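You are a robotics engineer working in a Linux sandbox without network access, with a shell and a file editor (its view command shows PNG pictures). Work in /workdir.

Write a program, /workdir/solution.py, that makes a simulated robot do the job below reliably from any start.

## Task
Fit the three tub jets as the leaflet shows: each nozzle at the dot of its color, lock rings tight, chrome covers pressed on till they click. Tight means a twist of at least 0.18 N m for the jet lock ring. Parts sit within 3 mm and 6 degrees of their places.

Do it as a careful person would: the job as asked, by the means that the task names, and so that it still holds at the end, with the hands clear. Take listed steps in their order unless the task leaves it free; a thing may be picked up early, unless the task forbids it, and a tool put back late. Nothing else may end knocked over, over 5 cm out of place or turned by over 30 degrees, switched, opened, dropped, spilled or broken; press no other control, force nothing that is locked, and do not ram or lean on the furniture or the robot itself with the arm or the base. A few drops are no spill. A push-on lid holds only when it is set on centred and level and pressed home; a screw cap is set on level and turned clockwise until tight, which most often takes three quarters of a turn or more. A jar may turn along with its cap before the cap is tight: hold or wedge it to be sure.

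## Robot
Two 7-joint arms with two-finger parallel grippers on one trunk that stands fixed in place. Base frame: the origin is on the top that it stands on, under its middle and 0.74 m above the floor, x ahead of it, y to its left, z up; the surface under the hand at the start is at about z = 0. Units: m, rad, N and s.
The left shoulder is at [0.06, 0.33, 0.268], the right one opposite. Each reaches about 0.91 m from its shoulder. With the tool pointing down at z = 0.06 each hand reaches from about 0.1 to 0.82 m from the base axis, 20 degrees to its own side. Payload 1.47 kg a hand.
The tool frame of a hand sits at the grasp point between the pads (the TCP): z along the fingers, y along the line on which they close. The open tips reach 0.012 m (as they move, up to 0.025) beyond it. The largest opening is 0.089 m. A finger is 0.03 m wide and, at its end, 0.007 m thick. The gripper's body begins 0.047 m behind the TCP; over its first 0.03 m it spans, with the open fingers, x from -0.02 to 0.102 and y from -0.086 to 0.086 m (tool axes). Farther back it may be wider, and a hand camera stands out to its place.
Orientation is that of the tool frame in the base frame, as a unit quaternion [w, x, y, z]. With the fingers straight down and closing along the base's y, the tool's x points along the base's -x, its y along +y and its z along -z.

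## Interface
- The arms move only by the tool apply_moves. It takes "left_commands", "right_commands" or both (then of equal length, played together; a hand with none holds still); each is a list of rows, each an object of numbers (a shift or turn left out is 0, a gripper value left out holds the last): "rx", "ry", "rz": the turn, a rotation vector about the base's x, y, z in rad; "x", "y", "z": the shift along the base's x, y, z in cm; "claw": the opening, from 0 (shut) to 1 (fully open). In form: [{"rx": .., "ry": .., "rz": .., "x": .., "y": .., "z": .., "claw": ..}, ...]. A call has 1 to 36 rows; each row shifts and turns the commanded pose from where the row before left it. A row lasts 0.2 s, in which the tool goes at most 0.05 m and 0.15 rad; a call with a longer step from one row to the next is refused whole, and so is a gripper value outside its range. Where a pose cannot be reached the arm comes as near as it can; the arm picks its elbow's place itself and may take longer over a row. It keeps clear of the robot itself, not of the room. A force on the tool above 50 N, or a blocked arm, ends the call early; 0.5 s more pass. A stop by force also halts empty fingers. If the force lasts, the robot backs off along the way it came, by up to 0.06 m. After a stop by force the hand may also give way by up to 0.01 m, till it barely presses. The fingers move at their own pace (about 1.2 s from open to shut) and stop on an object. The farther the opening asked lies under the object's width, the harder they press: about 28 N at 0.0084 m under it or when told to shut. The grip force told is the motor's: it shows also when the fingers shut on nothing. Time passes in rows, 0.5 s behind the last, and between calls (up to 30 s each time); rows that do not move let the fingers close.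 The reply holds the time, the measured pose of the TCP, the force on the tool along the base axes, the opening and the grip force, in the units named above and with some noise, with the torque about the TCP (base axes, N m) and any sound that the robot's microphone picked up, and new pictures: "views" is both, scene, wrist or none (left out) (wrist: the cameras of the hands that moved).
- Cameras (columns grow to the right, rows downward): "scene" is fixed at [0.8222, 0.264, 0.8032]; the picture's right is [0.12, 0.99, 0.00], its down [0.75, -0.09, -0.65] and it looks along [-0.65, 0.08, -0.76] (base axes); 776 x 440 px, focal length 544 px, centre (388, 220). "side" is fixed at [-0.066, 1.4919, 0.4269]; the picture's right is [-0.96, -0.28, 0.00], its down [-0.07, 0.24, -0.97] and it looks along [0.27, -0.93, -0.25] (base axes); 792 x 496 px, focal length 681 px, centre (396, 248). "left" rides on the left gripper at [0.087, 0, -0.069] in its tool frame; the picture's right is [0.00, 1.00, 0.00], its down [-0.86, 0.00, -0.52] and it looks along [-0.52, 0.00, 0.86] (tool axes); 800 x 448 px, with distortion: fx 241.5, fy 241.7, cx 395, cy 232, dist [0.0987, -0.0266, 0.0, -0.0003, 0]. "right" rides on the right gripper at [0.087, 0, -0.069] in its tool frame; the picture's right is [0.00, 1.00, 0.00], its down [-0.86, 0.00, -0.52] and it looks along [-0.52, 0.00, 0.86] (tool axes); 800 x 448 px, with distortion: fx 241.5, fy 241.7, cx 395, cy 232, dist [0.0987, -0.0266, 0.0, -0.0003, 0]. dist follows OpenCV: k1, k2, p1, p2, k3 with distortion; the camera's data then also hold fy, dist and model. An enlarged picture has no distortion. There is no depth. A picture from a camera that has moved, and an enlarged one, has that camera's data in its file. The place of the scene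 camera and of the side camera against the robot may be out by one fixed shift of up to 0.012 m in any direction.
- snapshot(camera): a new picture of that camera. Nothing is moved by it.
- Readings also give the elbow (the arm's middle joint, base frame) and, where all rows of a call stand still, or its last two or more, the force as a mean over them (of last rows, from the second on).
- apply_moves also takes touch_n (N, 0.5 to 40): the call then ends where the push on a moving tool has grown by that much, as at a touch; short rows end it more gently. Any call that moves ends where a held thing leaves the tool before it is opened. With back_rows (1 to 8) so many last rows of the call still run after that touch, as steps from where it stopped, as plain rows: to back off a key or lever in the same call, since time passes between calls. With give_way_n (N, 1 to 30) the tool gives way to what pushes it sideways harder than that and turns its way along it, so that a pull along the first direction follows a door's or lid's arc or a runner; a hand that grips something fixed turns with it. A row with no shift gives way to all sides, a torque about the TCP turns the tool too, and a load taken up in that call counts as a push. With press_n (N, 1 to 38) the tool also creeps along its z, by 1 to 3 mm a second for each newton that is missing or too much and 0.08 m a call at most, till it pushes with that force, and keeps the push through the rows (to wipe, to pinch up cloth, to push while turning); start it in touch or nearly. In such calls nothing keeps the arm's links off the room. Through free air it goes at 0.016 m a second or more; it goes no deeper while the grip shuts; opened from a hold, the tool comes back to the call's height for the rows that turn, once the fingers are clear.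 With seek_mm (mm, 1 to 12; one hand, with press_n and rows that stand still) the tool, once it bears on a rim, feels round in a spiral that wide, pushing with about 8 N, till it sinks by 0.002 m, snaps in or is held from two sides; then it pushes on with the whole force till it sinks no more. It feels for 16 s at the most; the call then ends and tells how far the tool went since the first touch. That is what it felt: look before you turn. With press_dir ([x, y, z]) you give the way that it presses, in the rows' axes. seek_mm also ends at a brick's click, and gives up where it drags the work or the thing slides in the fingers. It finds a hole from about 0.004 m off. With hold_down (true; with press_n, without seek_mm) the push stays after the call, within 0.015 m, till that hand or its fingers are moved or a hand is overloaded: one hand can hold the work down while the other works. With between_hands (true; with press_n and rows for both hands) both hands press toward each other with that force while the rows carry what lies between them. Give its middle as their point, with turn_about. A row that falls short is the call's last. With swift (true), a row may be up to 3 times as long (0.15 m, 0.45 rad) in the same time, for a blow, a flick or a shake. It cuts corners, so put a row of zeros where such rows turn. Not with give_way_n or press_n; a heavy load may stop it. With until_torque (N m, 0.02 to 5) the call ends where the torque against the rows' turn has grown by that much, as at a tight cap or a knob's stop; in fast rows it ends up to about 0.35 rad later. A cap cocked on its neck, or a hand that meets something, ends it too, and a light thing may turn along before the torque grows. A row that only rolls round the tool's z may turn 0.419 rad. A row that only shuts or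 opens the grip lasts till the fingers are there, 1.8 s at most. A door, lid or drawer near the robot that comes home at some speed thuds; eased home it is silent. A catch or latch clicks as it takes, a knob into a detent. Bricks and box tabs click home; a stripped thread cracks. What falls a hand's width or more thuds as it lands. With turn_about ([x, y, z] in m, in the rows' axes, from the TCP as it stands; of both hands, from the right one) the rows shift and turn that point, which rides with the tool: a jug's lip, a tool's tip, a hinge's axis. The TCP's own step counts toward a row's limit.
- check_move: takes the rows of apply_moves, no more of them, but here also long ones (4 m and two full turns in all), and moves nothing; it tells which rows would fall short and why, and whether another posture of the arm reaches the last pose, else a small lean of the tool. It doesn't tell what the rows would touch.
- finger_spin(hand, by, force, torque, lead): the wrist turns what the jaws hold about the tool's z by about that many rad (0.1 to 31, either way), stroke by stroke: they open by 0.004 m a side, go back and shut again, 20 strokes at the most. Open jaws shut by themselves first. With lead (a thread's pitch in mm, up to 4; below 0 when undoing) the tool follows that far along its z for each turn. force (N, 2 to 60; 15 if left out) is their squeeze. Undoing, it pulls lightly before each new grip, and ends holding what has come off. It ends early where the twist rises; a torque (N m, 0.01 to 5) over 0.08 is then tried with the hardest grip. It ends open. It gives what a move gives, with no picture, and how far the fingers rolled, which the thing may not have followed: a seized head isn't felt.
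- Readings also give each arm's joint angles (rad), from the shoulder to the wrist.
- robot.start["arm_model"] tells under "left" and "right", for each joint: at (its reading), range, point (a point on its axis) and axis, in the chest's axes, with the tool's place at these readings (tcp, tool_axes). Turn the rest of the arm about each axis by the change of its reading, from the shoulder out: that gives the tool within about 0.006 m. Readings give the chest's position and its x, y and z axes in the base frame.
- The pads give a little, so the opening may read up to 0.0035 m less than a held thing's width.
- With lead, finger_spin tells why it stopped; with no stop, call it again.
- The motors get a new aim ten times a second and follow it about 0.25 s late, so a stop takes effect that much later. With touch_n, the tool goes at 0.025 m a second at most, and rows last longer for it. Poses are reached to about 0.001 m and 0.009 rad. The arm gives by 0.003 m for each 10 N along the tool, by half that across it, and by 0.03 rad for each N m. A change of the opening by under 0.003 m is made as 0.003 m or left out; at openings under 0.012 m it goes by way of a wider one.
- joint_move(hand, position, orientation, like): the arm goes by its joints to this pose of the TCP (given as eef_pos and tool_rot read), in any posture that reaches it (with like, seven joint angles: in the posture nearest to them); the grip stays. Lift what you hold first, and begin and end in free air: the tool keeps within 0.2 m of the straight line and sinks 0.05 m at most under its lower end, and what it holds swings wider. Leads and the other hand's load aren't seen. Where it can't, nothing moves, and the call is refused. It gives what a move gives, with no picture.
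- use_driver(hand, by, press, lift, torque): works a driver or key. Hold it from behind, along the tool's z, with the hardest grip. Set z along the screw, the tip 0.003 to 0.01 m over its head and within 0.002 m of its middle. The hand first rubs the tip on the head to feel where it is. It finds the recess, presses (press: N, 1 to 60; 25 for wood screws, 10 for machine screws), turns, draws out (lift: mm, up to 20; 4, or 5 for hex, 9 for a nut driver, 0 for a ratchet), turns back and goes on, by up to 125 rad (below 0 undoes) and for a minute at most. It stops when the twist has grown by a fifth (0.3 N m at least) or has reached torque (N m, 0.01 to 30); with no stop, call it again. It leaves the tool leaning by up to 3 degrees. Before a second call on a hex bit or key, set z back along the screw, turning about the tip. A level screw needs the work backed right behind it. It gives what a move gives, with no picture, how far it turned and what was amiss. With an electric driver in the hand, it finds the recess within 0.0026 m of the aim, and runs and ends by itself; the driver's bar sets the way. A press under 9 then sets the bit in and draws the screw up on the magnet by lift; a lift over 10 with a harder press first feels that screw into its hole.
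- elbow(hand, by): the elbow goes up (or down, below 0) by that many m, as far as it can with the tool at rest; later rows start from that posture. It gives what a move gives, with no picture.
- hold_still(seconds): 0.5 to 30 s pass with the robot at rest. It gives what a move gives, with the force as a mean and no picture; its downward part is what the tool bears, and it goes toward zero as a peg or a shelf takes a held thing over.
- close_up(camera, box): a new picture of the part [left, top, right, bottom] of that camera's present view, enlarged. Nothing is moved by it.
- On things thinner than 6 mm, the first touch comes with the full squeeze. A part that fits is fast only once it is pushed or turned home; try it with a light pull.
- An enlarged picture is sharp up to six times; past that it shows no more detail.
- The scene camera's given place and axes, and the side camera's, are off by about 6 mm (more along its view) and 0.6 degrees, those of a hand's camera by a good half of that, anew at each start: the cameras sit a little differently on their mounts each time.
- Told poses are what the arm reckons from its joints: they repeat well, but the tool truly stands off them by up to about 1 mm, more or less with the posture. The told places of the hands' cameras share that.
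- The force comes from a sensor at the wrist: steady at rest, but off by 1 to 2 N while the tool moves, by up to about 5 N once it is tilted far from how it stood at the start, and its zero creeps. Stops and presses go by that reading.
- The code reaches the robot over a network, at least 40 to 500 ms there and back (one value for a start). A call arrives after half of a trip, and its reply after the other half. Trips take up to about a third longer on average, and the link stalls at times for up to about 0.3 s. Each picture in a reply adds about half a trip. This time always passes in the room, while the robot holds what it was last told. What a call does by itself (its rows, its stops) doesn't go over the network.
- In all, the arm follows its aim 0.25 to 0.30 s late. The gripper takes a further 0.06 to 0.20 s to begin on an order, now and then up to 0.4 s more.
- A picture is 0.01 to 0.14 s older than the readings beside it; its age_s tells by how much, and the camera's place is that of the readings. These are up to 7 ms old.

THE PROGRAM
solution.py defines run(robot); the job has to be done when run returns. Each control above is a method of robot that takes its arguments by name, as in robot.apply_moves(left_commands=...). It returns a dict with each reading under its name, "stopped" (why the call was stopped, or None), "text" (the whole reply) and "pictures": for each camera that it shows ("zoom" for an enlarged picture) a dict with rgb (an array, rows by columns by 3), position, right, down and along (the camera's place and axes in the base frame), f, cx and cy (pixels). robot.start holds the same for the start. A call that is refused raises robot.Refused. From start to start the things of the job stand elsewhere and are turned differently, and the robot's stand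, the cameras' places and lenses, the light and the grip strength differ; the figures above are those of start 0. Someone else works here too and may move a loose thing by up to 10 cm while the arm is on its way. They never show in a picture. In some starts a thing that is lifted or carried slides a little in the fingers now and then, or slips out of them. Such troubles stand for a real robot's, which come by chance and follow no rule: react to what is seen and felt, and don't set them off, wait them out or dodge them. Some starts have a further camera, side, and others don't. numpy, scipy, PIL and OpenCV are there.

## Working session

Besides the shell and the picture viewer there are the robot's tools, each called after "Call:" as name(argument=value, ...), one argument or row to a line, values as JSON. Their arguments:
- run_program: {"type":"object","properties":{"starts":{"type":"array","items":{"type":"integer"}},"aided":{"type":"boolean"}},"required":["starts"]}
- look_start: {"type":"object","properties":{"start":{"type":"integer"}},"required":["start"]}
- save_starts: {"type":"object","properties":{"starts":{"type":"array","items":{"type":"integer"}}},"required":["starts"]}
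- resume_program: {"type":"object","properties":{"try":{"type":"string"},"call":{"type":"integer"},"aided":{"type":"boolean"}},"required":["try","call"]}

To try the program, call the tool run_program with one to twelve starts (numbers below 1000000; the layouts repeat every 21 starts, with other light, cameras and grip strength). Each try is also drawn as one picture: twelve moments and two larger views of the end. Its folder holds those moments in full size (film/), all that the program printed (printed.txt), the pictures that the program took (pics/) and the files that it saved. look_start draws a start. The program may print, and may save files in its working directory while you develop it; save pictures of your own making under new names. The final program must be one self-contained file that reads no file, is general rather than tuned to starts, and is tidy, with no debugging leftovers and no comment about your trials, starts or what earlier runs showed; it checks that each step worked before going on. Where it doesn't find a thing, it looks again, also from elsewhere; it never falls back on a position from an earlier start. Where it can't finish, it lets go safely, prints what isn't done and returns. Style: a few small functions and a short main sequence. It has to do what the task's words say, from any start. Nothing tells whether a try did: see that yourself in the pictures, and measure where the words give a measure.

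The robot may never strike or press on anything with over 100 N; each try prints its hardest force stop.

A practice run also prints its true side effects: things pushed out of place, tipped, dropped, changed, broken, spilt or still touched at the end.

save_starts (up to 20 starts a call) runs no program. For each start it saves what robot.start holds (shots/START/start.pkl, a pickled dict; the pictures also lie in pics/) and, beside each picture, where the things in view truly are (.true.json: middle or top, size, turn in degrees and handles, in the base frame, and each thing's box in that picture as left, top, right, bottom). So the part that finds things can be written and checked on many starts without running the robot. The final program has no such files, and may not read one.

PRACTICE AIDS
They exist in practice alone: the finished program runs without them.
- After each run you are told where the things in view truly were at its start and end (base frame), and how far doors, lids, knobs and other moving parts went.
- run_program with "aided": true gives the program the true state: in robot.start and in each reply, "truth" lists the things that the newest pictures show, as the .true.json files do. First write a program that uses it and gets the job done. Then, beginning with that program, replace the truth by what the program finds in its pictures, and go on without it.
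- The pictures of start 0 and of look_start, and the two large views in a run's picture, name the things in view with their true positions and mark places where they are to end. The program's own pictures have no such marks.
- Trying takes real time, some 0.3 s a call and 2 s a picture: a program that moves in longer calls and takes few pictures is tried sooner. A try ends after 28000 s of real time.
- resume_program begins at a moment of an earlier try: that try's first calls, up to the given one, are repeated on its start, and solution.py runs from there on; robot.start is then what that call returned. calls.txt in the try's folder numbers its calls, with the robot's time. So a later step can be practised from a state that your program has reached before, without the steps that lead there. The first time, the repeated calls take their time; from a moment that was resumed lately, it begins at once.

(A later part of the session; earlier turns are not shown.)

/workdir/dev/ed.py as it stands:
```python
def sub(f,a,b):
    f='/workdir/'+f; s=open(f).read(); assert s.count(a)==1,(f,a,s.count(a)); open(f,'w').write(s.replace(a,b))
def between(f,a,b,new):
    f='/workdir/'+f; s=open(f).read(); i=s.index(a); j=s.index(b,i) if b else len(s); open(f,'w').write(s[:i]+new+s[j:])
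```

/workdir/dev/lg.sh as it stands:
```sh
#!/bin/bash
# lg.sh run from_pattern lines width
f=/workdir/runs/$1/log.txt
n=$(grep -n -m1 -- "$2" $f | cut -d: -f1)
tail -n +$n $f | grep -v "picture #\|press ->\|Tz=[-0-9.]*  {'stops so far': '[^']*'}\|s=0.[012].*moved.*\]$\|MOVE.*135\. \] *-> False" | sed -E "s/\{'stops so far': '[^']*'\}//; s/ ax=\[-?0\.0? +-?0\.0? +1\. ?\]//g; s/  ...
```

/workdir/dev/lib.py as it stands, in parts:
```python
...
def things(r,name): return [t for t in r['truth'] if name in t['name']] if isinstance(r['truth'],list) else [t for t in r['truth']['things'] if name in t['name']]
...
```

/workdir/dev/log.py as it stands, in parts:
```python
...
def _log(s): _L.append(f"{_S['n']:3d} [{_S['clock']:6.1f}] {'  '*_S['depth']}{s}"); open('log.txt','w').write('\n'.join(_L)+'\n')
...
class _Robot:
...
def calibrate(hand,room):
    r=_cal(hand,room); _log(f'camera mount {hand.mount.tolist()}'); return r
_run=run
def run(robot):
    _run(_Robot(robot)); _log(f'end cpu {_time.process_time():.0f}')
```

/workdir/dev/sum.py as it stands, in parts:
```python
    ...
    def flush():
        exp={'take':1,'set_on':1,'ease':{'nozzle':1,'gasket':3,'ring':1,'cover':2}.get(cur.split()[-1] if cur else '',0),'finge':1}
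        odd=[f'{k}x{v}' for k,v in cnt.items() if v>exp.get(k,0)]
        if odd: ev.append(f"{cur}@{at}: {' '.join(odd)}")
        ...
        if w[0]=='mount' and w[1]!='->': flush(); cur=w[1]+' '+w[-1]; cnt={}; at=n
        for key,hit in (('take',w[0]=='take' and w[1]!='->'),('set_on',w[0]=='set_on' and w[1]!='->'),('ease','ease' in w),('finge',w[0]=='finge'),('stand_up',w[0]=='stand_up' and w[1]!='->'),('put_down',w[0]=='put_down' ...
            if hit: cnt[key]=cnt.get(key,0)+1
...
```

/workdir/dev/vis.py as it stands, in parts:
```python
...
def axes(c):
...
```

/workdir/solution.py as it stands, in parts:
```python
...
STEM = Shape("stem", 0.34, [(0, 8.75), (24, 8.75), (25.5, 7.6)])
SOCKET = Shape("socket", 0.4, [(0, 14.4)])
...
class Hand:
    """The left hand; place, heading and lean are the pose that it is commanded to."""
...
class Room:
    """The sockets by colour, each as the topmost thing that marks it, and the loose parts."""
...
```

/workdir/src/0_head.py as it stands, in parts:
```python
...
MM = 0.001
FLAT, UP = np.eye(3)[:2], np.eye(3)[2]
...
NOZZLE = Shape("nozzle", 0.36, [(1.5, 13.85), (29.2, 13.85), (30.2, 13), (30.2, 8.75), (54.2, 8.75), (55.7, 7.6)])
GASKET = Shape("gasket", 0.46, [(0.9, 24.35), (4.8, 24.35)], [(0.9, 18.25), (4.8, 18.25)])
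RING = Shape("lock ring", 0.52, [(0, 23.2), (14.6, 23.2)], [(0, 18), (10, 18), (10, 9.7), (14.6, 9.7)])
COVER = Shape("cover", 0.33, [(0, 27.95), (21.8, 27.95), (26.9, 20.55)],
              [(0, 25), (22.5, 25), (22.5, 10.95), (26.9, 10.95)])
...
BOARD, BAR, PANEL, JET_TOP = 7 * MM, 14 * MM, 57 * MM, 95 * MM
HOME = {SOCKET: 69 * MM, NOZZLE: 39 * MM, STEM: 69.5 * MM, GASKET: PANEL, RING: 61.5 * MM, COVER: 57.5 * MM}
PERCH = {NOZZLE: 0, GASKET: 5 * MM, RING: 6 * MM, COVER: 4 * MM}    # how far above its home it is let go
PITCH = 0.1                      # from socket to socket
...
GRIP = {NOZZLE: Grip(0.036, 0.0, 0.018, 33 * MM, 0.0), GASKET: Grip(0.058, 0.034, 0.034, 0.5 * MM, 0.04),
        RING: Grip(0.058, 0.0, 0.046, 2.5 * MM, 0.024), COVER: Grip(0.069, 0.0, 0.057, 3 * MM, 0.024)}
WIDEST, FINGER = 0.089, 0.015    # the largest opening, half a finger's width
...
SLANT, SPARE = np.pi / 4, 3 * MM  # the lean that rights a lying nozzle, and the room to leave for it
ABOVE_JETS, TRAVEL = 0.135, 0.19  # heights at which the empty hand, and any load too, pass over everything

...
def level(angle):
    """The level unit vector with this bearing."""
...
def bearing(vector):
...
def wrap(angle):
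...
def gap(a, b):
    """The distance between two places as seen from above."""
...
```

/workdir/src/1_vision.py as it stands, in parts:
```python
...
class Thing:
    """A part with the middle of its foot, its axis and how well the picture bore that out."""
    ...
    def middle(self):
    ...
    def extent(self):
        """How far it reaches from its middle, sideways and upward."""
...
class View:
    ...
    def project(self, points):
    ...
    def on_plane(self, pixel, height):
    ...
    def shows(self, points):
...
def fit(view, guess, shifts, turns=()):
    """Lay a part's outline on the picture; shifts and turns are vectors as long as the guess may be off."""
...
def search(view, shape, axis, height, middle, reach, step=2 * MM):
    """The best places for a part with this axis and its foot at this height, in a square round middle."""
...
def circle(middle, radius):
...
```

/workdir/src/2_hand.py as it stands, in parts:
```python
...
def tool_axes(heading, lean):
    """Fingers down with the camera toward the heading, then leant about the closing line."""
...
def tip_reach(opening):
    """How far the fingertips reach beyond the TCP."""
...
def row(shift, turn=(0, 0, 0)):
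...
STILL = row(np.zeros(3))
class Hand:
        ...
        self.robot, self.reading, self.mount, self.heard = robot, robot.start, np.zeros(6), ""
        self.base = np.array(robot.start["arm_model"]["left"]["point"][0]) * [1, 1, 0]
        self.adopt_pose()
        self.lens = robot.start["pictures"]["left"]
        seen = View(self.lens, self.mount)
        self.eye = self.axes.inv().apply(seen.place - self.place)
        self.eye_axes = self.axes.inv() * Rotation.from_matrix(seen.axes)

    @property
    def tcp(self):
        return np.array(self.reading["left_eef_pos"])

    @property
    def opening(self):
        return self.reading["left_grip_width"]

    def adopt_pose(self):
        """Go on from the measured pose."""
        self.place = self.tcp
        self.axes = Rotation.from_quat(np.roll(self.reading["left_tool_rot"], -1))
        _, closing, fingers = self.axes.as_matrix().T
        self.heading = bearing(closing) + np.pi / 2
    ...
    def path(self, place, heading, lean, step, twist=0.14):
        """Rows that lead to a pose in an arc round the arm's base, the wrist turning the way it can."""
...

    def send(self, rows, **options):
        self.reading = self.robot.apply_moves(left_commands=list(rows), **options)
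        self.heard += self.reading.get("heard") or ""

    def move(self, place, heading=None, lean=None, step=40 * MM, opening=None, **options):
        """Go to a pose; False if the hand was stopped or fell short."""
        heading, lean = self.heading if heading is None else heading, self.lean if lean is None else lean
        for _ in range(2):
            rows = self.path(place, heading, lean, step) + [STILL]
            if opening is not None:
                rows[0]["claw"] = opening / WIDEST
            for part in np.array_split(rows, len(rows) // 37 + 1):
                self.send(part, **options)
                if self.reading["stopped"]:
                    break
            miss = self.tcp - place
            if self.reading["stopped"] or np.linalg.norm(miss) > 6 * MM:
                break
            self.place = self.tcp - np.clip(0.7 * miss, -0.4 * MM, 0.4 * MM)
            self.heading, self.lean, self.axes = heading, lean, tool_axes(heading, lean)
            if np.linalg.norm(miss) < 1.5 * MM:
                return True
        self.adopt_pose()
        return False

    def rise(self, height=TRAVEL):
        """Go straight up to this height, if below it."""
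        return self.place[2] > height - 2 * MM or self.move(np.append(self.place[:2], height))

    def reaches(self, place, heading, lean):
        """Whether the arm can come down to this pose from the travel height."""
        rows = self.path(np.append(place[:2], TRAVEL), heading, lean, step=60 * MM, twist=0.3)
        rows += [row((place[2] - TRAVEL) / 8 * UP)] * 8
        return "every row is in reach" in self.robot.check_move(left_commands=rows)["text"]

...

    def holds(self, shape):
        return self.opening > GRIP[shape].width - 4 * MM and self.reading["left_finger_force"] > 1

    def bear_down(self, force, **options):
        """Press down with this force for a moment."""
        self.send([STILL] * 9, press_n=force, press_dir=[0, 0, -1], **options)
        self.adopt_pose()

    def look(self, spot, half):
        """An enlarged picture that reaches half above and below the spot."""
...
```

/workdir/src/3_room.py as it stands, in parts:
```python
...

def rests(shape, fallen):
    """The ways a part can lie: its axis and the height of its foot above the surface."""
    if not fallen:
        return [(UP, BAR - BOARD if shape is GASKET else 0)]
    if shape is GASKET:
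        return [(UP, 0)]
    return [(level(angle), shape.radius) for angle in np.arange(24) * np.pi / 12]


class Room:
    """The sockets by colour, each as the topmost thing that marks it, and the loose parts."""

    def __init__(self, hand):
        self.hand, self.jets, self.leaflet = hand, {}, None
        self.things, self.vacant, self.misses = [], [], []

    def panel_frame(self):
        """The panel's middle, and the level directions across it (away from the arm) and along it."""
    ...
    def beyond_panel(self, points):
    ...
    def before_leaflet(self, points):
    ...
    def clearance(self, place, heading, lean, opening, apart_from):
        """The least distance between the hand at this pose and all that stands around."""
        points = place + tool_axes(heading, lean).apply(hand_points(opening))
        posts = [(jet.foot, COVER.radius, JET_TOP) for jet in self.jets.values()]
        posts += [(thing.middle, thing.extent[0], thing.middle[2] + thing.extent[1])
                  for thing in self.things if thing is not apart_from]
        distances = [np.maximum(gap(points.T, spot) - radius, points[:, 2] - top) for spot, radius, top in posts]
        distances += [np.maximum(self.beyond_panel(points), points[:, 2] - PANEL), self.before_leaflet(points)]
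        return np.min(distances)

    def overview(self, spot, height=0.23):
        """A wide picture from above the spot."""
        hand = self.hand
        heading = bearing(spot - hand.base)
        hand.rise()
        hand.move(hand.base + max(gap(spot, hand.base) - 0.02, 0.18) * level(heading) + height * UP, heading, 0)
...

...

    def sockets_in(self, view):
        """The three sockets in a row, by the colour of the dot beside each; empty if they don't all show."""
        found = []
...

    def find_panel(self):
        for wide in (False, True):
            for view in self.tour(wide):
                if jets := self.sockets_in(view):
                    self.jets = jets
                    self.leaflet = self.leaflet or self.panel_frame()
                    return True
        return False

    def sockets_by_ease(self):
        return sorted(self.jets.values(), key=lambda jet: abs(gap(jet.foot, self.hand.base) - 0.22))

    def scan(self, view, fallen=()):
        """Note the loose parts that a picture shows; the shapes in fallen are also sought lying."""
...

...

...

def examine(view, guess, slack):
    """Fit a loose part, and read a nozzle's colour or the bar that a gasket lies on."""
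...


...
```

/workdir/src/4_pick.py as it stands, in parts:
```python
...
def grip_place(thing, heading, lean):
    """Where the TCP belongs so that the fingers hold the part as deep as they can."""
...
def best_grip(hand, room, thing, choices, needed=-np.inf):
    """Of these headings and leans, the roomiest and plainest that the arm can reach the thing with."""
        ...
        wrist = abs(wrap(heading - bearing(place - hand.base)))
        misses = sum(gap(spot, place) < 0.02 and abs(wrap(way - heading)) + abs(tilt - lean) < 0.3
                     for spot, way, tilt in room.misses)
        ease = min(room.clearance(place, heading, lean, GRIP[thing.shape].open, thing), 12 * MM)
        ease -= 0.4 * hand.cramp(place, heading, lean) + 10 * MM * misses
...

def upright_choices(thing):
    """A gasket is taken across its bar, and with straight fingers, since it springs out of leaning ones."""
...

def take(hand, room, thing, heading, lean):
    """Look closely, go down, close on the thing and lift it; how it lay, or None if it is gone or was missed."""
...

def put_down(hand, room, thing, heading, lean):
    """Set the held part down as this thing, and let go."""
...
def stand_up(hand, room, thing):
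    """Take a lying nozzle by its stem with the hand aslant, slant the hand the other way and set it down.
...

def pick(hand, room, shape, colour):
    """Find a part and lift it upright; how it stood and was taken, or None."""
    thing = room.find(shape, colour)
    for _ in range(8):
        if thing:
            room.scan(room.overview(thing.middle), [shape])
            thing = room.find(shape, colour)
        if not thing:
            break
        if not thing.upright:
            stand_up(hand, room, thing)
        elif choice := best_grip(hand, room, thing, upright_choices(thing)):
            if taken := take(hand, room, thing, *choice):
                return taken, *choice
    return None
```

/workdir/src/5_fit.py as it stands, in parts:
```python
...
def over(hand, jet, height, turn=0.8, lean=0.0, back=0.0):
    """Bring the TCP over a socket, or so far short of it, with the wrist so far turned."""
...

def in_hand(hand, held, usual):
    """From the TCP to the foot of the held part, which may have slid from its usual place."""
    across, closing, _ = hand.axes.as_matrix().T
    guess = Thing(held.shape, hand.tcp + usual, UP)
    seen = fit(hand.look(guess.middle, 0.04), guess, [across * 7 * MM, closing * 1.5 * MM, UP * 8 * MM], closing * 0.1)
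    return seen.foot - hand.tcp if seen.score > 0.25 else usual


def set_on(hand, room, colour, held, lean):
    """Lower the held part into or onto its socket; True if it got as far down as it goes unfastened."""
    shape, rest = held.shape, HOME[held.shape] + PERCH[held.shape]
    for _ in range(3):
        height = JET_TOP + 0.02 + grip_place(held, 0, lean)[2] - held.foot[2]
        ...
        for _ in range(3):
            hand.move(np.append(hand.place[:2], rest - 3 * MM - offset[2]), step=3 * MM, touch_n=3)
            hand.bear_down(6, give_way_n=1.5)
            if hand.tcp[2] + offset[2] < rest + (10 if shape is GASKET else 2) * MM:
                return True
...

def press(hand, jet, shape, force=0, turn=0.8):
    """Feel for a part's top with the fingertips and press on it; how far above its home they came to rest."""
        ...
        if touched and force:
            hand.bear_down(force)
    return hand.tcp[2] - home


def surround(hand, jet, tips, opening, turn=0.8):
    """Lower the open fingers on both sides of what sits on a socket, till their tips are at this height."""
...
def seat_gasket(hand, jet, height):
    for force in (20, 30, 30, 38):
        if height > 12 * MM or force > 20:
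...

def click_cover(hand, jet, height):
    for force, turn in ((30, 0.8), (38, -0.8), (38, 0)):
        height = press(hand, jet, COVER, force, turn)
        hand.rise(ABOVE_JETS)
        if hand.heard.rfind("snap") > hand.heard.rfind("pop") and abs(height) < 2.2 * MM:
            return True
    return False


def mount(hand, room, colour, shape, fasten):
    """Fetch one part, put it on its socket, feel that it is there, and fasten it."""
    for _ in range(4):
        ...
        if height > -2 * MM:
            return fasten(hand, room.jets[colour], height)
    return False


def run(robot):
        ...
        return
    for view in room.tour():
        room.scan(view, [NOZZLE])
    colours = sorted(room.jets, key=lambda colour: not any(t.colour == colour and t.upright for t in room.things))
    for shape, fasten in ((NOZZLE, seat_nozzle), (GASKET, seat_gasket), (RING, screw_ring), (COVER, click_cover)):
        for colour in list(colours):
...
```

```bash
cd /workdir/dev
cat > e.py <<'EOF'
from ed import *
sub('src/0_head.py','''PERCH = {NOZZLE: 0, GASKET: 5 * MM, RING: 6 * MM, COVER: 4 * MM}    # how far above its home it is let go''',
'''PERCH = {NOZZLE: 4 * MM, GASKET: 15 * MM, RING: 10 * MM, COVER: 7 * MM}    # how far above its home it may be let go''')
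sub('src/1_vision.py','''    @property
    def certainty(self):''','''    @property
    def on_panel(self):
        return self.foot[2] > PANEL - 15 * MM

    @property
    def certainty(self):''')
# hand
between('src/2_hand.py','    def move(','    def rise(','''    def move(self, place, heading=None, lean=None, step=40 * MM, opening=None, **options):
        """Go to a pose; False if the hand was stopped or fell short."""
        heading, lean = self.heading if heading is None else heading, self.lean if lean is None else lean
        for _ in range(2):
            rows = self.path(place, heading, lean, step) + [STILL]
            if opening is not None:
                rows[0]["claw"] = opening / WIDEST
            for part in np.array_split(rows, len(rows) // 37 + 1):
                if stopped := self.send(part, **options):
                    break
            miss = self.tcp - place
            if stopped or np.linalg.norm(miss) > 6 * MM:
                self.adopt_pose()
                if "left the tool" in stopped:
                    continue
                return False
            self.place = self.tcp - np.clip(0.7 * miss, -0.4 * MM, 0.4 * MM)
            self.heading, self.lean, self.axes = heading, lean, tool_axes(heading, lean)
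            if np.linalg.norm(miss) < 1.5 * MM:
                return True
        return False

''')
sub('src/2_hand.py','''    def send(self, rows, **options):
        self.reading = self.robot.apply_moves(left_commands=list(rows), **options)
        self.heard += self.reading.get("heard") or ""
''','''    def send(self, rows, **options):
        """Play rows; why they were stopped, if they were."""
        self.reading = self.robot.apply_moves(left_commands=list(rows), **options)
        self.heard += self.reading.get("heard") or ""
        return self.reading["stopped"] or ""
''')
between('src/2_hand.py','    def holds(','    def bear_down','''    def holds(self, shape):
        """Whether the fingers press on something as wide as this part; a doubtful reading is taken again."""
        for _ in range(3):
            if self.opening > GRIP[shape].width - 4 * MM and self.reading["left_finger_force"] > 0.9:
                return True
            self.send([STILL])
        return False

''')
# room
between('src/3_room.py','def rests(','class Room','''def rests(shape, sought):
    """The ways a part can lie, as its axis and the height of its foot; the one sought may also have fallen."""
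    ways = [(UP, BAR if shape is GASKET else BOARD)]
    if shape is sought:
        ways += [(UP, PANEL)]
        if shape is GASKET:
            ways += [(UP, BOARD)]
        if shape is NOZZLE:
            ways += [(level(angle), BOARD + shape.radius) for angle in np.arange(24) * np.pi / 12]
    return ways


''')
sub('src/3_room.py','''self.things, self.vacant, self.misses = [], [], []''','''self.things, self.vacant, self.misses, self.last_seen = [], [], [], {}''')
sub('src/3_room.py','''        distances += [np.maximum(self.beyond_panel(points), points[:, 2] - PANEL), self.before_leaflet(points)]
        return np.min(distances)''','''        if not apart_from.on_panel:
            distances.append(np.maximum(self.beyond_panel(points), points[:, 2] - PANEL))
        return np.min([*distances, self.before_leaflet(points)])''')
between('src/3_room.py','    def overview(','    def sockets_in','''    def overview(self, spot, height=0.28):
        """A wide picture from above the spot; to see far out, the hand leans rather than reaches."""
        hand = self.hand
        distance, heading = gap(spot, hand.base), bearing(spot - hand.base)
        above = hand.base + np.clip(distance - 0.02, 0.18, 0.5) * level(heading) + height * UP
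        hand.rise()
        hand.move(above, heading, 0.4 if distance > 0.58 else 0.0)
        return hand.look(spot * [1, 1, 0], height / 2)

    def tour(self, near):
        """Overviews that cover the table in front of the arm, beginning at this place."""
        stops = [self.hand.base + distance * level(angle) for distance in (0.2, 0.34, 0.48, 0.62)
                 for angle in np.arange(-1.15, 1.9, 0.25 / distance)]
        return map(self.overview, [near, *sorted(stops, key=lambda stop: gap(stop, near))])

''')
between('src/3_room.py','    def find_panel(','    def sockets_by_ease','''    def find_panel(self):
        for view in self.tour(self.hand.base + 0.21 * level(0)):
            if jets := self.sockets_in(view):
                self.jets = jets
                self.leaflet = self.leaflet or self.panel_frame()
                return True
        return False

''')
between('src/3_room.py','    def scan(','def examine','''    def in_sight(self, view, thing):
        """Whether a loose part could lie there and show in full."""
        if thing.on_panel:
            return self.beyond_panel(thing.foot) < 0 and all(gap(thing.foot, j.foot) > 0.03 for j in self.jets.values())
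        through = view.on_plane(view.project(thing.middle), PANEL)
        rim = circle(thing.middle, thing.shape.radius)
        return self.beyond_panel(through) > 0 and self.before_leaflet(thing.foot) > 0 and view.shows(rim).all()

    def scan(self, view, sought):
        """Note the loose parts that a picture shows."""
        guesses = [guess for shape in GRIP for axis, height in rests(shape, sought)
                   for guess in search(view, shape, axis, height, view.place, 0.35, (2 if axis[2] else 3) * MM)[:8]]
        found = []
        for guess in sorted(guesses, key=lambda guess: -guess.certainty)[:60]:
            if guess.certainty > 0.7 and self.in_sight(view, guess) and not beside(guess, found):
                thing = examine(view, guess, 2 * MM)
                found += [thing] if thing.certainty > 1 else []
        self.things = found + [old for old in self.things if not beside(old, found)]

    def tried(self, thing):
        """The headings and leans with which taking a part from this place has failed."""
        return [pose for missed, *pose in self.misses if beside(thing, [missed])]

    def known(self, shape, colour):
        alike = [thing for thing in self.things
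                 if thing.shape is shape and thing.colour in (None, colour) and len(self.tried(thing)) < 4]
        return max(alike, key=lambda thing: (thing.upright, -gap(thing.foot, self.jets[colour].foot)), default=None)

    def find(self, shape, colour):
        """A loose part of this shape for this jet; where none is known, look round for one."""
        views = self.tour(self.last_seen.get(shape, self.jets[colour].foot))
        while not self.known(shape, colour) and (view := next(views, None)):
            self.scan(view, shape)
        return self.known(shape, colour)


def beside(thing, others):
    """Whether one of the others is so near that it must be the same part."""
    return any(gap(thing.middle, other.middle) < 0.026 for other in others)


''')
# pick
between('src/4_pick.py','        misses = sum(','        ease = min','''        misses = sum(abs(wrap(way - heading)) + abs(tilt - lean) < 0.3 for way, tilt in room.tried(thing))
''')
between('src/4_pick.py','def take(','def put_down','''def close_on(hand, thing, heading, lean, above):
    """Go down from this height, close on the thing and lift it; False if it was missed."""
    grip, place = GRIP[thing.shape], grip_place(thing, heading, lean)
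    hand.move(np.append(place[:2], above - 0.02), heading, lean)
    hand.move(place, heading, lean, step=4 * MM, touch_n=5)
    if np.linalg.norm(hand.tcp - place) < 2.5 * MM:
        hand.grip(grip.shut)
        if hand.opening < grip.width + 4 * MM and hand.holds(thing.shape) and hand.rise(above + 0.02):
            return hand.holds(thing.shape)
        hand.grip(grip.open)
    return False


def take(hand, room, thing, heading, lean):
    """Look closely at a thing and pick it up; how it lay, or None if it is gone or was missed."""
    above = thing.middle[2] + thing.extent[1] + 0.055
    place = grip_place(thing, heading, lean)
    hand.move(np.append(place[:2], TRAVEL), heading, lean, opening=GRIP[thing.shape].open)
    hand.move(np.append(place[:2], above), heading, lean)
    seen = examine(hand.look(thing.middle, 0.045), thing, 8 * MM)
    room.things.remove(thing)
    room.last_seen[thing.shape] = thing.middle
    if seen.certainty > 1 and seen.colour == thing.colour:
        askew = 0 if seen.upright else wrap(bearing(seen.axis) - bearing(thing.axis))
        if close_on(hand, seen, heading + askew, lean, above):
            return seen
    room.misses.append((thing, heading, lean))
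    return None


''')
between('src/4_pick.py','def pick(',None,'''def pick(hand, room, shape, colour):
    """Find a part and lift it upright; how it stood and was taken, or None."""
    for _ in range(12):
        if thing := room.find(shape, colour):
            room.scan(room.overview(thing.middle, 0.23), shape)
            thing = room.known(shape, colour)
        if not thing:
            break
        if not thing.upright:
            stand_up(hand, room, thing)
        elif choice := best_grip(hand, room, thing, upright_choices(thing)):
            if taken := take(hand, room, thing, *choice):
                return taken, *choice
    return None


''')
# fit
between('src/5_fit.py','def in_hand(','def set_on','''def in_hand(hand, held, usual):
    """From the TCP to the foot of the held part, which may have slid down or, less likely, sideways."""
    across, closing, _ = hand.axes.as_matrix().T
    guess = Thing(held.shape, hand.tcp + usual, UP)
    view, shifts = hand.look(guess.middle, 0.04), [closing * 1.5 * MM, UP * 8 * MM]
    sunk = fit(view, guess, [across * 0.5 * MM, *shifts])
    askew = fit(view, guess, [across * 7 * MM, *shifts], closing * 0.1)
    seen = askew if askew.score > sunk.score + 0.12 else sunk
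    return seen.foot - hand.tcp if seen.score > 0.25 else usual


''')
sub('src/5_fit.py','shape, rest = held.shape, HOME[held.shape] + PERCH[held.shape]','shape = held.shape')
sub('src/5_fit.py','rest - 3 * MM - offset[2]','HOME[shape] - 3 * MM - offset[2]')
sub('src/5_fit.py','''            hand.bear_down(6, give_way_n=1.5)
            if hand.tcp[2] + offset[2] < rest + (10 if shape is GASKET else 2) * MM:''','''            hand.bear_down(15 if shape is GASKET else 6, give_way_n=1.5)
            if hand.tcp[2] + offset[2] < HOME[shape] + PERCH[shape]:''')
between('src/5_fit.py','def press(','def surround','''def press(hand, jet, shape, force=4, turn=0.8):
    """Press on a part's top with the fingertips; how far above its home they came to rest."""
    opening = GRIP[shape].press
    home = HOME[shape] + shape.height + tip_reach(opening)
    hand.rise(ABOVE_JETS)
    hand.grip(opening)
    if over(hand, jet, home + 0.02, turn):
        hand.move(np.append(jet.foot[:2], home - 0.016), step=2 * MM, touch_n=force)
    return hand.tcp[2] - home


''')
sub('src/5_fit.py','(20, 30, 30, 38)','(20, 30, 30, 40)')
between('src/5_fit.py','def click_cover','def mount','''def click_cover(hand, jet, height):
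    for force, turn in ((20, -0.8), (30, 0.8), (38, 0), (38, -0.8)):
        hand.bear_down(force)
        hand.rise(ABOVE_JETS)
        height = press(hand, jet, COVER, turn=turn)
        if hand.heard.rfind("snap") > hand.heard.rfind("pop") and abs(height) < 2.2 * MM:
            return True
    return False


''')
sub('src/5_fit.py','''            return fasten(hand, room.jets[colour], height)
''','''            return fasten(hand, room.jets[colour], height)
        room.scan(room.overview(room.panel_frame()[0]), shape)
''')
sub('src/5_fit.py','''    for view in room.tour():
        room.scan(view, [NOZZLE])
    colours = sorted(room.jets, key=lambda colour: not any(t.colour == colour and t.upright for t in room.things))
''','''    nozzles = {colour: room.find(NOZZLE, colour) for colour in room.jets}
    colours = sorted(nozzles, key=lambda colour: not (nozzles[colour] and nozzles[colour].upright))
''')
sub('src/5_fit.py','''        hand.bear_down(force)
        hand.rise(ABOVE_JETS)
''','''        hand.bear_down(force)
''')
EOF
python3 e.py && cd .. && python3 - <<'EOF'
import json,re
L=open('/workdir/runs/027_start29/log.txt').read()
print(re.findall(r'camera mount (.*)',L)[-1]); print(re.findall(r'sockets .*',L)[-1][:300])
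EOF
```

```text
[-0.0003170206841397625, -0.001077333065713677, 0.000528155344554845, 0.0003702829591248147, 0.002998896721241468, -0.0034507177847929653]
sockets 0.1s {blue:<socket  [254.3 450.8  69. ] ax=[0. 0. 1.] s=0.89>, yellow:<socket  [254.1 350.8  69. ] ax=[0. 0. 1.] s=0.88>, grey:<socket  [253.8 250.8  69. ] ax=[0. 0. 1.] s=0.85>}
```

```bash
cd /workdir && python3 - <<'EOF'
s=open('dev/log.py').read()
s=s.replace("""_run=run
def run(robot):
    _run(_Robot(robot)); _log(f'end cpu {_time.process_time():.0f}')""","""def _resumed(robot, mount, jets, shape):
    robot.start = robot.hold_still(seconds=0.5) | {'pictures': robot.snapshot(camera='left')['pictures'], 'arm_model': {'left': {'point': [[0.06,0.33,0]]}}}
    hand = Hand(robot); hand.mount = np.array(mount); room = Room(hand)
    room.jets = {c: Thing(shape, np.array([x*MM, y*MM, HOME[shape]]), UP) for c,(x,y) in jets.items()}; room.leaflet = room.panel_frame()
    return hand, room
_run=run
def run(robot):
    _run(_Robot(robot)); _log(f'end cpu {_time.process_time():.0f}')""")
open('dev/log.py','w').write(s)
EOF
cat > dev/res.py <<'EOF'
# res.py RUN SOCKET|STEM body.py : builds solution.py for a resumed run, with the calibration of that run
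import sys,re,glob
L=open(f'/workdir/runs/{sys.argv[1]}/log.txt').read()
mount=re.findall(r'camera mount (.*)',L)[-1]
jets={c:(float(x),float(y)) for c,x,y in re.findall(r'(\w+):<\w+ +\[ *([-\d.]+) +([-\d.]+)',re.findall(r'sockets .*',L)[-1])}
src=''.join(open(f).read() for f in sorted(glob.glob('/workdir/src/*.py')))+open('/workdir/dev/log.py').read()
body=''.join('    '+l+'\n' for l in sys.stdin.read().split('\n'))
open('/workdir/solution.py','w').write(src+f"\ndef _run(robot):\n    hand, room = _resumed(robot, {mount}, {jets}, {sys.argv[2]})\n"+body)
EOF
python3 dev/res.py 027_start29 STEM <<'EOF'
room.scan(room.overview(room.panel_frame()[0]), GASKET)
for colour in ('blue','yellow','grey'): mount(hand, room, colour, GASKET, seat_gasket)
hand.rise(0.25)
EOF
python3 -c "import solution"
```

```text
(no output)
```

Call:
resume_program(
  try="027_start29",
  call=126,
)

```text
start 29: the program crashed; ended at 207 s after 2 calls; force stops 0; side effects: none; picture: runs/029_start29/film.png
truly, at the start (base frame, m): blue jet nozzle middle [0.307, 0.684, 0.035], turned 100.0 degrees; jet gasket middle [0.213, 0.135, 0.017], turned -90.0 degrees; yellow jet nozzle middle [0.163, 0.539, 0.035], turned 91.0 degrees; jet gasket middle [0.258, 0.05, 0.017], turned -90.0 degrees; grey jet nozzle middle [0.222, 0.581, 0.035], turned 129.0 degrees; jet gasket middle [0.303, 0.135, 0.017], turned -90.0 degrees; jet lock ring middle [0.437, 0.602, 0.015], turned 68.0 degrees; chrome jet cover middle [0.403, 0.28, 0.021], turned -90.0 degrees; jet lock ring middle [0.376, 0.523, 0.015], turned 127.0 degrees; chrome jet cover middle [0.425, 0.196, 0.021], turned -104.0 degrees; jet lock ring middle [0.403, 0.43, 0.015], turned -90.0 degrees; chrome jet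 cover middle [0.422, 0.045, 0.021], turned 31.0 degrees; teal pajama top middle [0.31, -0.228, 0.022], its own corners (two of the hem, then the upper outer ends) [[0.333, -0.279, 0.003], [0.304, -0.224, 0.002], [0.372, -0.196, 0.001], [0.195, -0.272, 0.002]], the middle of its top edge [0.275, -0.183, 0.002], 22% lying open; jet panel middle [0.253, 0.35, 0.039], turned -90.0 degrees; tub jets board middle [0.328, 0.35, 0.007], turned -90.0 degrees; tub jets leaflet middle [0.6, 0.35, 0.133], turned -90.0 degrees
truly, at the end (base frame, m): blue jet nozzle middle [0.253, 0.45, 0.067], turned 117.0 degrees; jet gasket middle [0.228, 0.415, 0.06], turned -3.0 degrees; yellow jet nozzle middle [0.253, 0.35, 0.067], turned 82.0 degrees; jet gasket middle [0.258, 0.05, 0.017], turned -90.0 degrees; grey jet nozzle middle [0.254, 0.25, 0.067], turned 92.0 degrees; jet gasket middle [0.303, 0.135, 0.017], turned -90.0 degrees; jet lock ring middle [0.437, 0.602, 0.015], turned 68.0 degrees; chrome jet cover middle [0.403, 0.28, 0.021], turned -90.0 degrees; jet lock ring middle [0.376, 0.523, 0.015], turned 127.0 degrees; chrome jet cover middle [0.425, 0.196, 0.021], turned -104.0 degrees; jet lock ring middle [0.403, 0.43, 0.015], turned -90.0 degrees; chrome jet cover middle [0.422, 0.045, 0.021], turned 31.0 degrees; jet panel middle [0.253, 0.35, 0.039], turned -90.0 degrees; tub jets board middle [0.328, 0.35, 0.007], turned -90.0 degrees; teal pajama top middle [0.31, -0.228, 0.022], its own corners (two of the hem, then the upper outer ends) [[0.333, -0.279, 0.003], [0.304, -0.224, 0.002], [0.372, -0.196, 0.001], [0.195, -0.272, 0.002]], the middle of its top edge [0.275, -0.183, 0.002], 22% lying open; tub jets leaflet middle [0.6, 0.35, 0.133], turned -90.0 degrees
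Traceback (most recent call last):
  File "solution.py", line 918, in run
    _run(_Robot(robot)); _log(f'end cpu {_time.process_time():.0f}')
    ~~~~^^^^^^^^^^^^^^^
  File "solution.py", line 921, in _run
    hand, room = _resumed(robot, [-0.0003170206841397625, -0.001077333065713677, 0.000528155344554845, 0.0003702829591248147, 0.002998896721241468, -0.0034507177847929653], {'blue': (254.3, 450.8), 'yellow': (254.1, 350.8), 'grey': (253.8, 250.8)}, STEM)
                 ~~~~~~~~^^^^^^^^^^^^^^^^^^^^^^^^^^^^^^^^^^^^^^^^^^^^^^^^^^^^^^^^^^^^^^^^^^^^^^^^^^^^^^^^^^^^^^^^^^^^^^^^^^^^^^^^^^^^^^^^^^^^^^^^^^^^^^^^^^^^^^^^^^^^^^^^^^^^^^^^^^^^^^^^^^^^^^^^^^^^^^^^^^^^^^^^^^^^^^^^^^^^^^^^^^^^^^^^^^^^^^^^^^^^^^^^^^^^^
  File "solution.py", line 912, in _resumed
    robot.start = robot.hold_still(seconds=0.5) | {'pictures': robot.snapshot(camera='left')['pictures'], 'arm_model': {'left': {'point': [[0.06,0.33,0]]}}}
                                                               ~~~~~~~~~~~~~~^^^^^^^^^^^^^^^
  File "solution.py", line 878, in call
    _log(f"{name[:5]} {kw.get('touch_n','')}{'ease' if 'press_n' in kw else ''} p={np.array(r['left_eef_pos'])*1000} w={r['left_grip_width']} ff={r['left_finger_force']} F={r['left_force']} Tz={r['left_ft_torque'][2]} {(r['stopped'] or '').replace('stopped in ','').replace(' (left hand)','').replace('the force on the tool changed by as much as was asked','touch').split('; the comm')[0][:150]} {ex or ''}")
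                                                                                            ~^^^^^^^^^^^^^^^^
KeyError: 'left_eef_pos'
```

```bash
cd /workdir && dev/lg.sh 029_start29 "" 80 | grep -v "^[0-9]* fit <stem\|in_hand\|take ->"
```

```text
1 hold_ p=[254.5 451.3 81.6] w=0.04 ff=0.1 F=[-0.5, -0.2, 0.3] 
```

```bash
cd /workdir && sed -i "s/robot.snapshot(camera='left')\['pictures'\], 'arm_model'/robot._r.snapshot(camera='left')['pictures'], 'arm_model'/" dev/log.py && python3 dev/res.py 027_start29 STEM <<'EOF'
room.scan(room.overview(room.panel_frame()[0]), GASKET)
for colour in ('blue','yellow','grey'): mount(hand, room, colour, GASKET, seat_gasket)
hand.rise(0.25)
EOF
python3 -c "import solution"
```

```text
(no output)
```

Call:
resume_program(
  try="027_start29",
  call=126,
)

```text
start 29: the program ran to its end; ended at 439 s after 159 calls; force stops 0; side effects: none; picture: runs/030_start29/film.png
truly, at the start (base frame, m): blue jet nozzle middle [0.307, 0.684, 0.035], turned 100.0 degrees; jet gasket middle [0.213, 0.135, 0.017], turned -90.0 degrees; yellow jet nozzle middle [0.163, 0.539, 0.035], turned 91.0 degrees; jet gasket middle [0.258, 0.05, 0.017], turned -90.0 degrees; grey jet nozzle middle [0.222, 0.581, 0.035], turned 129.0 degrees; jet gasket middle [0.303, 0.135, 0.017], turned -90.0 degrees; jet lock ring middle [0.437, 0.602, 0.015], turned 68.0 degrees; chrome jet cover middle [0.403, 0.28, 0.021], turned -90.0 degrees; jet lock ring middle [0.376, 0.523, 0.015], turned 127.0 degrees; chrome jet cover middle [0.425, 0.196, 0.021], turned -104.0 degrees; jet lock ring middle [0.403, 0.43, 0.015], turned -90.0 degrees; chrome jet cover middle [0.422, 0.045, 0.021], turned 31.0 degrees; teal pajama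 top middle [0.31, -0.228, 0.022], its own corners (two of the hem, then the upper outer ends) [[0.333, -0.279, 0.003], [0.304, -0.224, 0.002], [0.372, -0.196, 0.001], [0.195, -0.272, 0.002]], the middle of its top edge [0.275, -0.183, 0.002], 22% lying open; jet panel middle [0.253, 0.35, 0.039], turned -90.0 degrees; tub jets board middle [0.328, 0.35, 0.007], turned -90.0 degrees; tub jets leaflet middle [0.6, 0.35, 0.133], turned -90.0 degrees
truly, at the end (base frame, m): blue jet nozzle middle [0.254, 0.45, 0.067], turned 117.0 degrees; jet gasket middle [0.254, 0.45, 0.06], turned 16.0 degrees; yellow jet nozzle middle [0.254, 0.351, 0.067], turned 82.0 degrees; jet gasket middle [0.254, 0.25, 0.06], turned -55.0 degrees; grey jet nozzle middle [0.254, 0.25, 0.067], turned 92.0 degrees; jet gasket middle [0.254, 0.35, 0.06], turned -38.0 degrees; jet lock ring middle [0.437, 0.602, 0.015], turned 68.0 degrees; chrome jet cover middle [0.403, 0.28, 0.021], turned -90.0 degrees; jet lock ring middle [0.376, 0.523, 0.015], turned 127.0 degrees; chrome jet cover middle [0.425, 0.196, 0.021], turned -104.0 degrees; jet lock ring middle [0.403, 0.43, 0.015], turned -90.0 degrees; chrome jet cover middle [0.422, 0.045, 0.021], turned 31.0 degrees; jet panel middle [0.253, 0.35, 0.039], turned -90.0 degrees; tub jets board middle [0.328, 0.35, 0.007], turned -90.0 degrees; teal pajama top middle [0.31, -0.228, 0.022], its own corners (two of the hem, then the upper outer ends) [[0.333, -0.279, 0.003], [0.304, -0.224, 0.002], [0.372, -0.196, 0.001], [0.195, -0.272, 0.002]], the middle of its top edge [0.275, -0.183, 0.002], 22% lying open; tub jets leaflet middle [0.6, 0.35, 0.133], turned -90.0 degrees
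```

```bash
cd /workdir && dev/lg.sh 030_start29 "" 90 | grep -v "^[0-9]* fit <stem\|in_hand\|take ->\|press ("
```

```text
1 hold_ p=[254.5 451.3 81.6] w=0.04 ff=0.1 F=[-0.5, -0.2, 0.3] 
4 scan 0.7s <gasket [228.9 415.4 57.3] s=0.68>
4 mount blue gasket
6 scan 0.5s <gasket [228.2 415.7 57.] s=0.67>
7 best_grip -> (1.0472, 0)
7 take <gasket [228.2 415.7 57.] s=0.67> 1.0472 0
10 fit <gasket [228.4 415.4 57.] s=0.59> moved [0.2 -0.3 -0.]
12 apply 5 p=[228.1 415.2 81.4] w=0.0579 ff=0.1 F=[-0.8, -0.5, 0.2] 
13 apply p=[228.3 415.4 82.3] w=0.0349 ff=1.5 F=[-0.2, -0.6, 2.3] 
14 set_on blue <gasket [228.4 415.4 57.] s=0.59> 0
19 apply 3 p=[254.2 450.4 110.] w=0.0477 ff=28.2 F=[-0.5, -0.3, 0.0] 
20 apply p=[254.3 450.4 110.1] w=0.0483 ff=27.4 F=[-0.4, -0.5, 0.0] 
21 fit <gasket [254.6 451. 86.] s=0.67> moved [0.3 0.6 0.8]
21 fit <gasket [254.5 450.7 85.7] ax=[0. 0.01 1.] s=0.69> moved [0.2 0.3 0.6]
23 apply 3 p=[253.9 450.1 92.5] w=0.0483 ff=28.1 F=[0.6, 0.5, -0.8] row 8: touch 
24 apply ease p=[254.4 450.4 90.6] w=0.0483 ff=27.0 F=[0.0, 0.3, 13.8] 
24 set_on -> True
31 apply 4 p=[254.9 450.7 96.5] w=0.0397 ff=0.0 F=[-0.2, -0.4, 0.5] row 7: touch 
36 apply 20 p=[254.5 450.5 96.] w=0.0397 ff=0.0 F=[-0.5, -1.9, 1.9] row 10: touch 
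41 apply 20 p=[253.9 451.2 95.6] w=0.039 ff=0.2 F=[-0.8, -1.5, 2.1] row 10: touch 
41 centre <stem [254.1 450.5 69.5] s=0.00> gasket 0.0590
46 apply 5 p=[253.5 450.6 81.9] w=0.0723 ff=0.1 F=[-0.2, -0.5, 0.1] 
53 apply 5 p=[253.9 450.7 82.7] w=0.073 ff=0.0 F=[-0.1, -0.7, 0.1] 
55 centre -> None
60 apply 30 p=[254.4 450.7 86.7] w=0.0397 ff=0.5 F=[-0.8, -2.9, 3.8] row 17: touch 
65 apply 30 p=[254.1 451.7 86.5] w=0.0397 ff=0.0 F=[-2.1, -0.7, 3.4] row 17: touch 
65 mount -> True
65 mount yellow gasket
69 scan 0.6s 
71 scan 0.6s 
73 scan 0.7s <lock ring [404. 430.9 9.6] s=0.83> <cover [403.7 281.8 8.7] s=0.49> <lock ring [377.4 523.4 9.6] s=0.81>
75 scan 0.6s 
77 scan 0.6s <lock ring [375.2 524.7 9.2] s=0.76>
79 scan 0.7s <gasket [259.2 50.6 14.3] s=0.61 bar=-0.01> <cover [404.2 280. 7.2] s=0.52> <lock ring [404.7 429.4 8.6] s=0.70> <cover [426. 196. 6.5] s
81 scan 0.5s <cover [426. 195.4 7.5] s=0.48> <gasket [304.4 134.4 15.8] s=0.63 bar=0.01> <gasket [259.2 50.1 14.9] s=0.57 bar=-0.01>
82 best_grip -> (0.0059, 0)
82 take <gasket [304.4 134.4 15.8] s=0.63 bar=0.01> 0.0059 0
85 fit <gasket [303.9 134.5 14.1] s=0.65 bar=0.01> moved [-0.6 0.1 -1.7]
87 apply 5 p=[304.1 134.8 33.7] w=0.0576 ff=0.0 F=[-0.2, -1.0, 0.1] 
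88 apply p=[304.1 134.8 34.2] w=0.0346 ff=1.8 F=[-0.5, -1.0, 0.3] 
89 set_on yellow <gasket [303.9 134.5 14.1] s=0.65 bar=0.01> 0
95 apply 3 p=[254.6 350.6 104.9] w=0.0474 ff=27.9 F=[-0.4, -1.1, -0.2] 
96 apply p=[254.7 350.6 105.] w=0.048 ff=27.9 F=[-0.6, -1.3, 0.0] 
97 fit <gasket [254.4 350.7 86.2] s=0.64> moved [-0.3 0.1 1.1]
97 fit <gasket [254.1 350.4 85.8] ax=[0.01 0.01 1.] s=0.66> moved [-0.6 -0.2 0.7]
99 apply 3 p=[254.9 350.6 87.2] w=0.048 ff=28.4 F=[0.7, -1.1, -0.2] row 8: touch 
100 apply ease p=[254.7 350.2 81.] w=0.048 ff=28.2 F=[-3.4, 0.9, 15.2] 
100 set_on -> True
107 apply 4 p=[254.9 350.2 91.7] w=0.04 ff=0.1 F=[-0.8, -0.5, 0.8] row 10: touch 
112 apply 20 p=[254.6 350.9 86.9] w=0.0397 ff=2.6 F=[-3.6, -0.4, 5.0] row 15: touch 
117 apply 20 p=[254.8 350.8 86.8] w=0.0371 ff=9.2 F=[-3.8, -2.9, 4.9] row 15: touch 
117 mount -> True
117 mount grey gasket
120 scan 0.5s <gasket [258.9 49. 15.2] s=0.65 bar=-0.00>
121 best_grip -> (-0.2012, 0)
121 take <gasket [258.9 49. 15.2] s=0.65 bar=-0.00> -0.2012 0
124 fit <gasket [258.8 49.3 14.2] s=0.73 bar=-0.00> moved [-0.1 0.3 -1.]
126 apply 5 p=[258.3 49.4 33.9] w=0.0582 ff=0.0 F=[-0.1, -1.0, 0.0] 
127 apply p=[258.5 49.3 34.3] w=0.0352 ff=2.3 F=[-0.3, -0.5, 1.6] 
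128 set_on grey <gasket [258.8 49.3 14.2] s=0.73 bar=-0.03> 0
134 apply 3 p=[254.3 250. 104.8] w=0.0486 ff=28.3 F=[-0.6, -1.0, 0.1] 
135 apply p=[254.4 249.9 105.] w=0.0496 ff=28.2 F=[-0.5, -0.9, 0.0] 
136 fit <gasket [254.9 250.2 86.1] s=0.65> moved [0.5 0.3 1.]
136 fit <gasket [254.8 250.2 85.9] ax=[0.01 0. 1.] s=0.66> moved [0.4 0.3 0.9]
138 apply 3 p=[254.3 249.7 86.1] w=0.0496 ff=27.7 F=[0.8, -1.7, -2.5] row 9: touch 
139 apply ease p=[254.3 249.8 80.7] w=0.0496 ff=27.9 F=[0.7, -1.0, 13.1] 
139 set_on -> True
146 apply 4 p=[254.5 250.3 93.4] w=0.039 ff=0.1 F=[-1.0, -0.8, 0.0] row 9: touch 
151 apply 20 p=[254.7 249.2 86.9] w=0.0397 ff=0.1 F=[-1.1, -1.1, 0.7] row 14: touch 
156 apply 20 p=[255.5 250.6 86.8] w=0.039 ff=0.0 F=[-1.8, 0.3, 1.8] row 15: touch 
```

```bash
cd /workdir/dev && cat > e.py <<'EOF'
from ed import *
sub('src/2_hand.py','step=60 * MM, twist=0.3)','step=60 * MM, twist=0.4)')
between('src/5_fit.py','def run(robot)',None,'''def survey(hand, room):
    """Find the panel, calibrate the camera on a socket and measure the panel again; the jets' colours in turn."""
    if room.find_panel() and any(calibrate(hand, socket) for socket in room.sockets_by_ease()) and room.find_panel():
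        nozzles = {colour: room.find(NOZZLE, colour) for colour in room.jets}
        return sorted(nozzles, key=lambda colour: not (nozzles[colour] and nozzles[colour].upright))
    print("The panel's sockets were not found.")
    return []


def let_go(hand):
    """Set down whatever the hand holds, right below it."""
    hand.adopt_pose()
    if hand.holds(NOZZLE):
        hand.move(np.append(hand.place[:2], 0.03), step=4 * MM, touch_n=3)
        hand.grip(min(hand.opening + 0.016, WIDEST))


def run(robot):
    steps = {NOZZLE: seat_nozzle, GASKET: seat_gasket, RING: screw_ring, COVER: click_cover}
    due = {colour: list(steps) for colour in ("blue", "yellow", "grey")}
    hand = Hand(robot)
    room = Room(hand)
    try:
        robot.apply_moves(right_commands=[row((PARKED - robot.start["right_eef_pos"]) / 20)] * 20)
        colours = survey(hand, room)
        for shape, fasten in steps.items():
            for colour in colours:
                if due[colour][0] is shape and mount(hand, room, colour, shape, fasten):
                    due[colour].remove(shape)
    except robot.Refused as refusal:
        print(f"The robot refused a call: {refusal}")
        let_go(hand)
    hand.rise(0.25)
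    for colour, shapes in due.items():
        if shapes:
            print(f"Not done on the {colour} jet: {', '.join(shape.name for shape in shapes)}.")
''')
sub('src/0_head.py','''ABOVE_JETS, TRAVEL''','''PARKED = np.array([0.3, -0.3, 0.36])  # where the right hand waits
ABOVE_JETS, TRAVEL''')
sub('dev/sum.py',"'gasket':3,","'gasket':1,")
sub('dev/sum.py',"('LEFT','leav' in s or 'left the' in s),","('scan',w[0]=='scan'),('LIMIT','its limit' in s),")
sub('dev/sum.py',"'finge':1}","'finge':1,'scan':3}")
EOF
python3 e.py && cd .. && dev/build.sh log.py && python3 -c "import solution"
```

```text
(no output)
```

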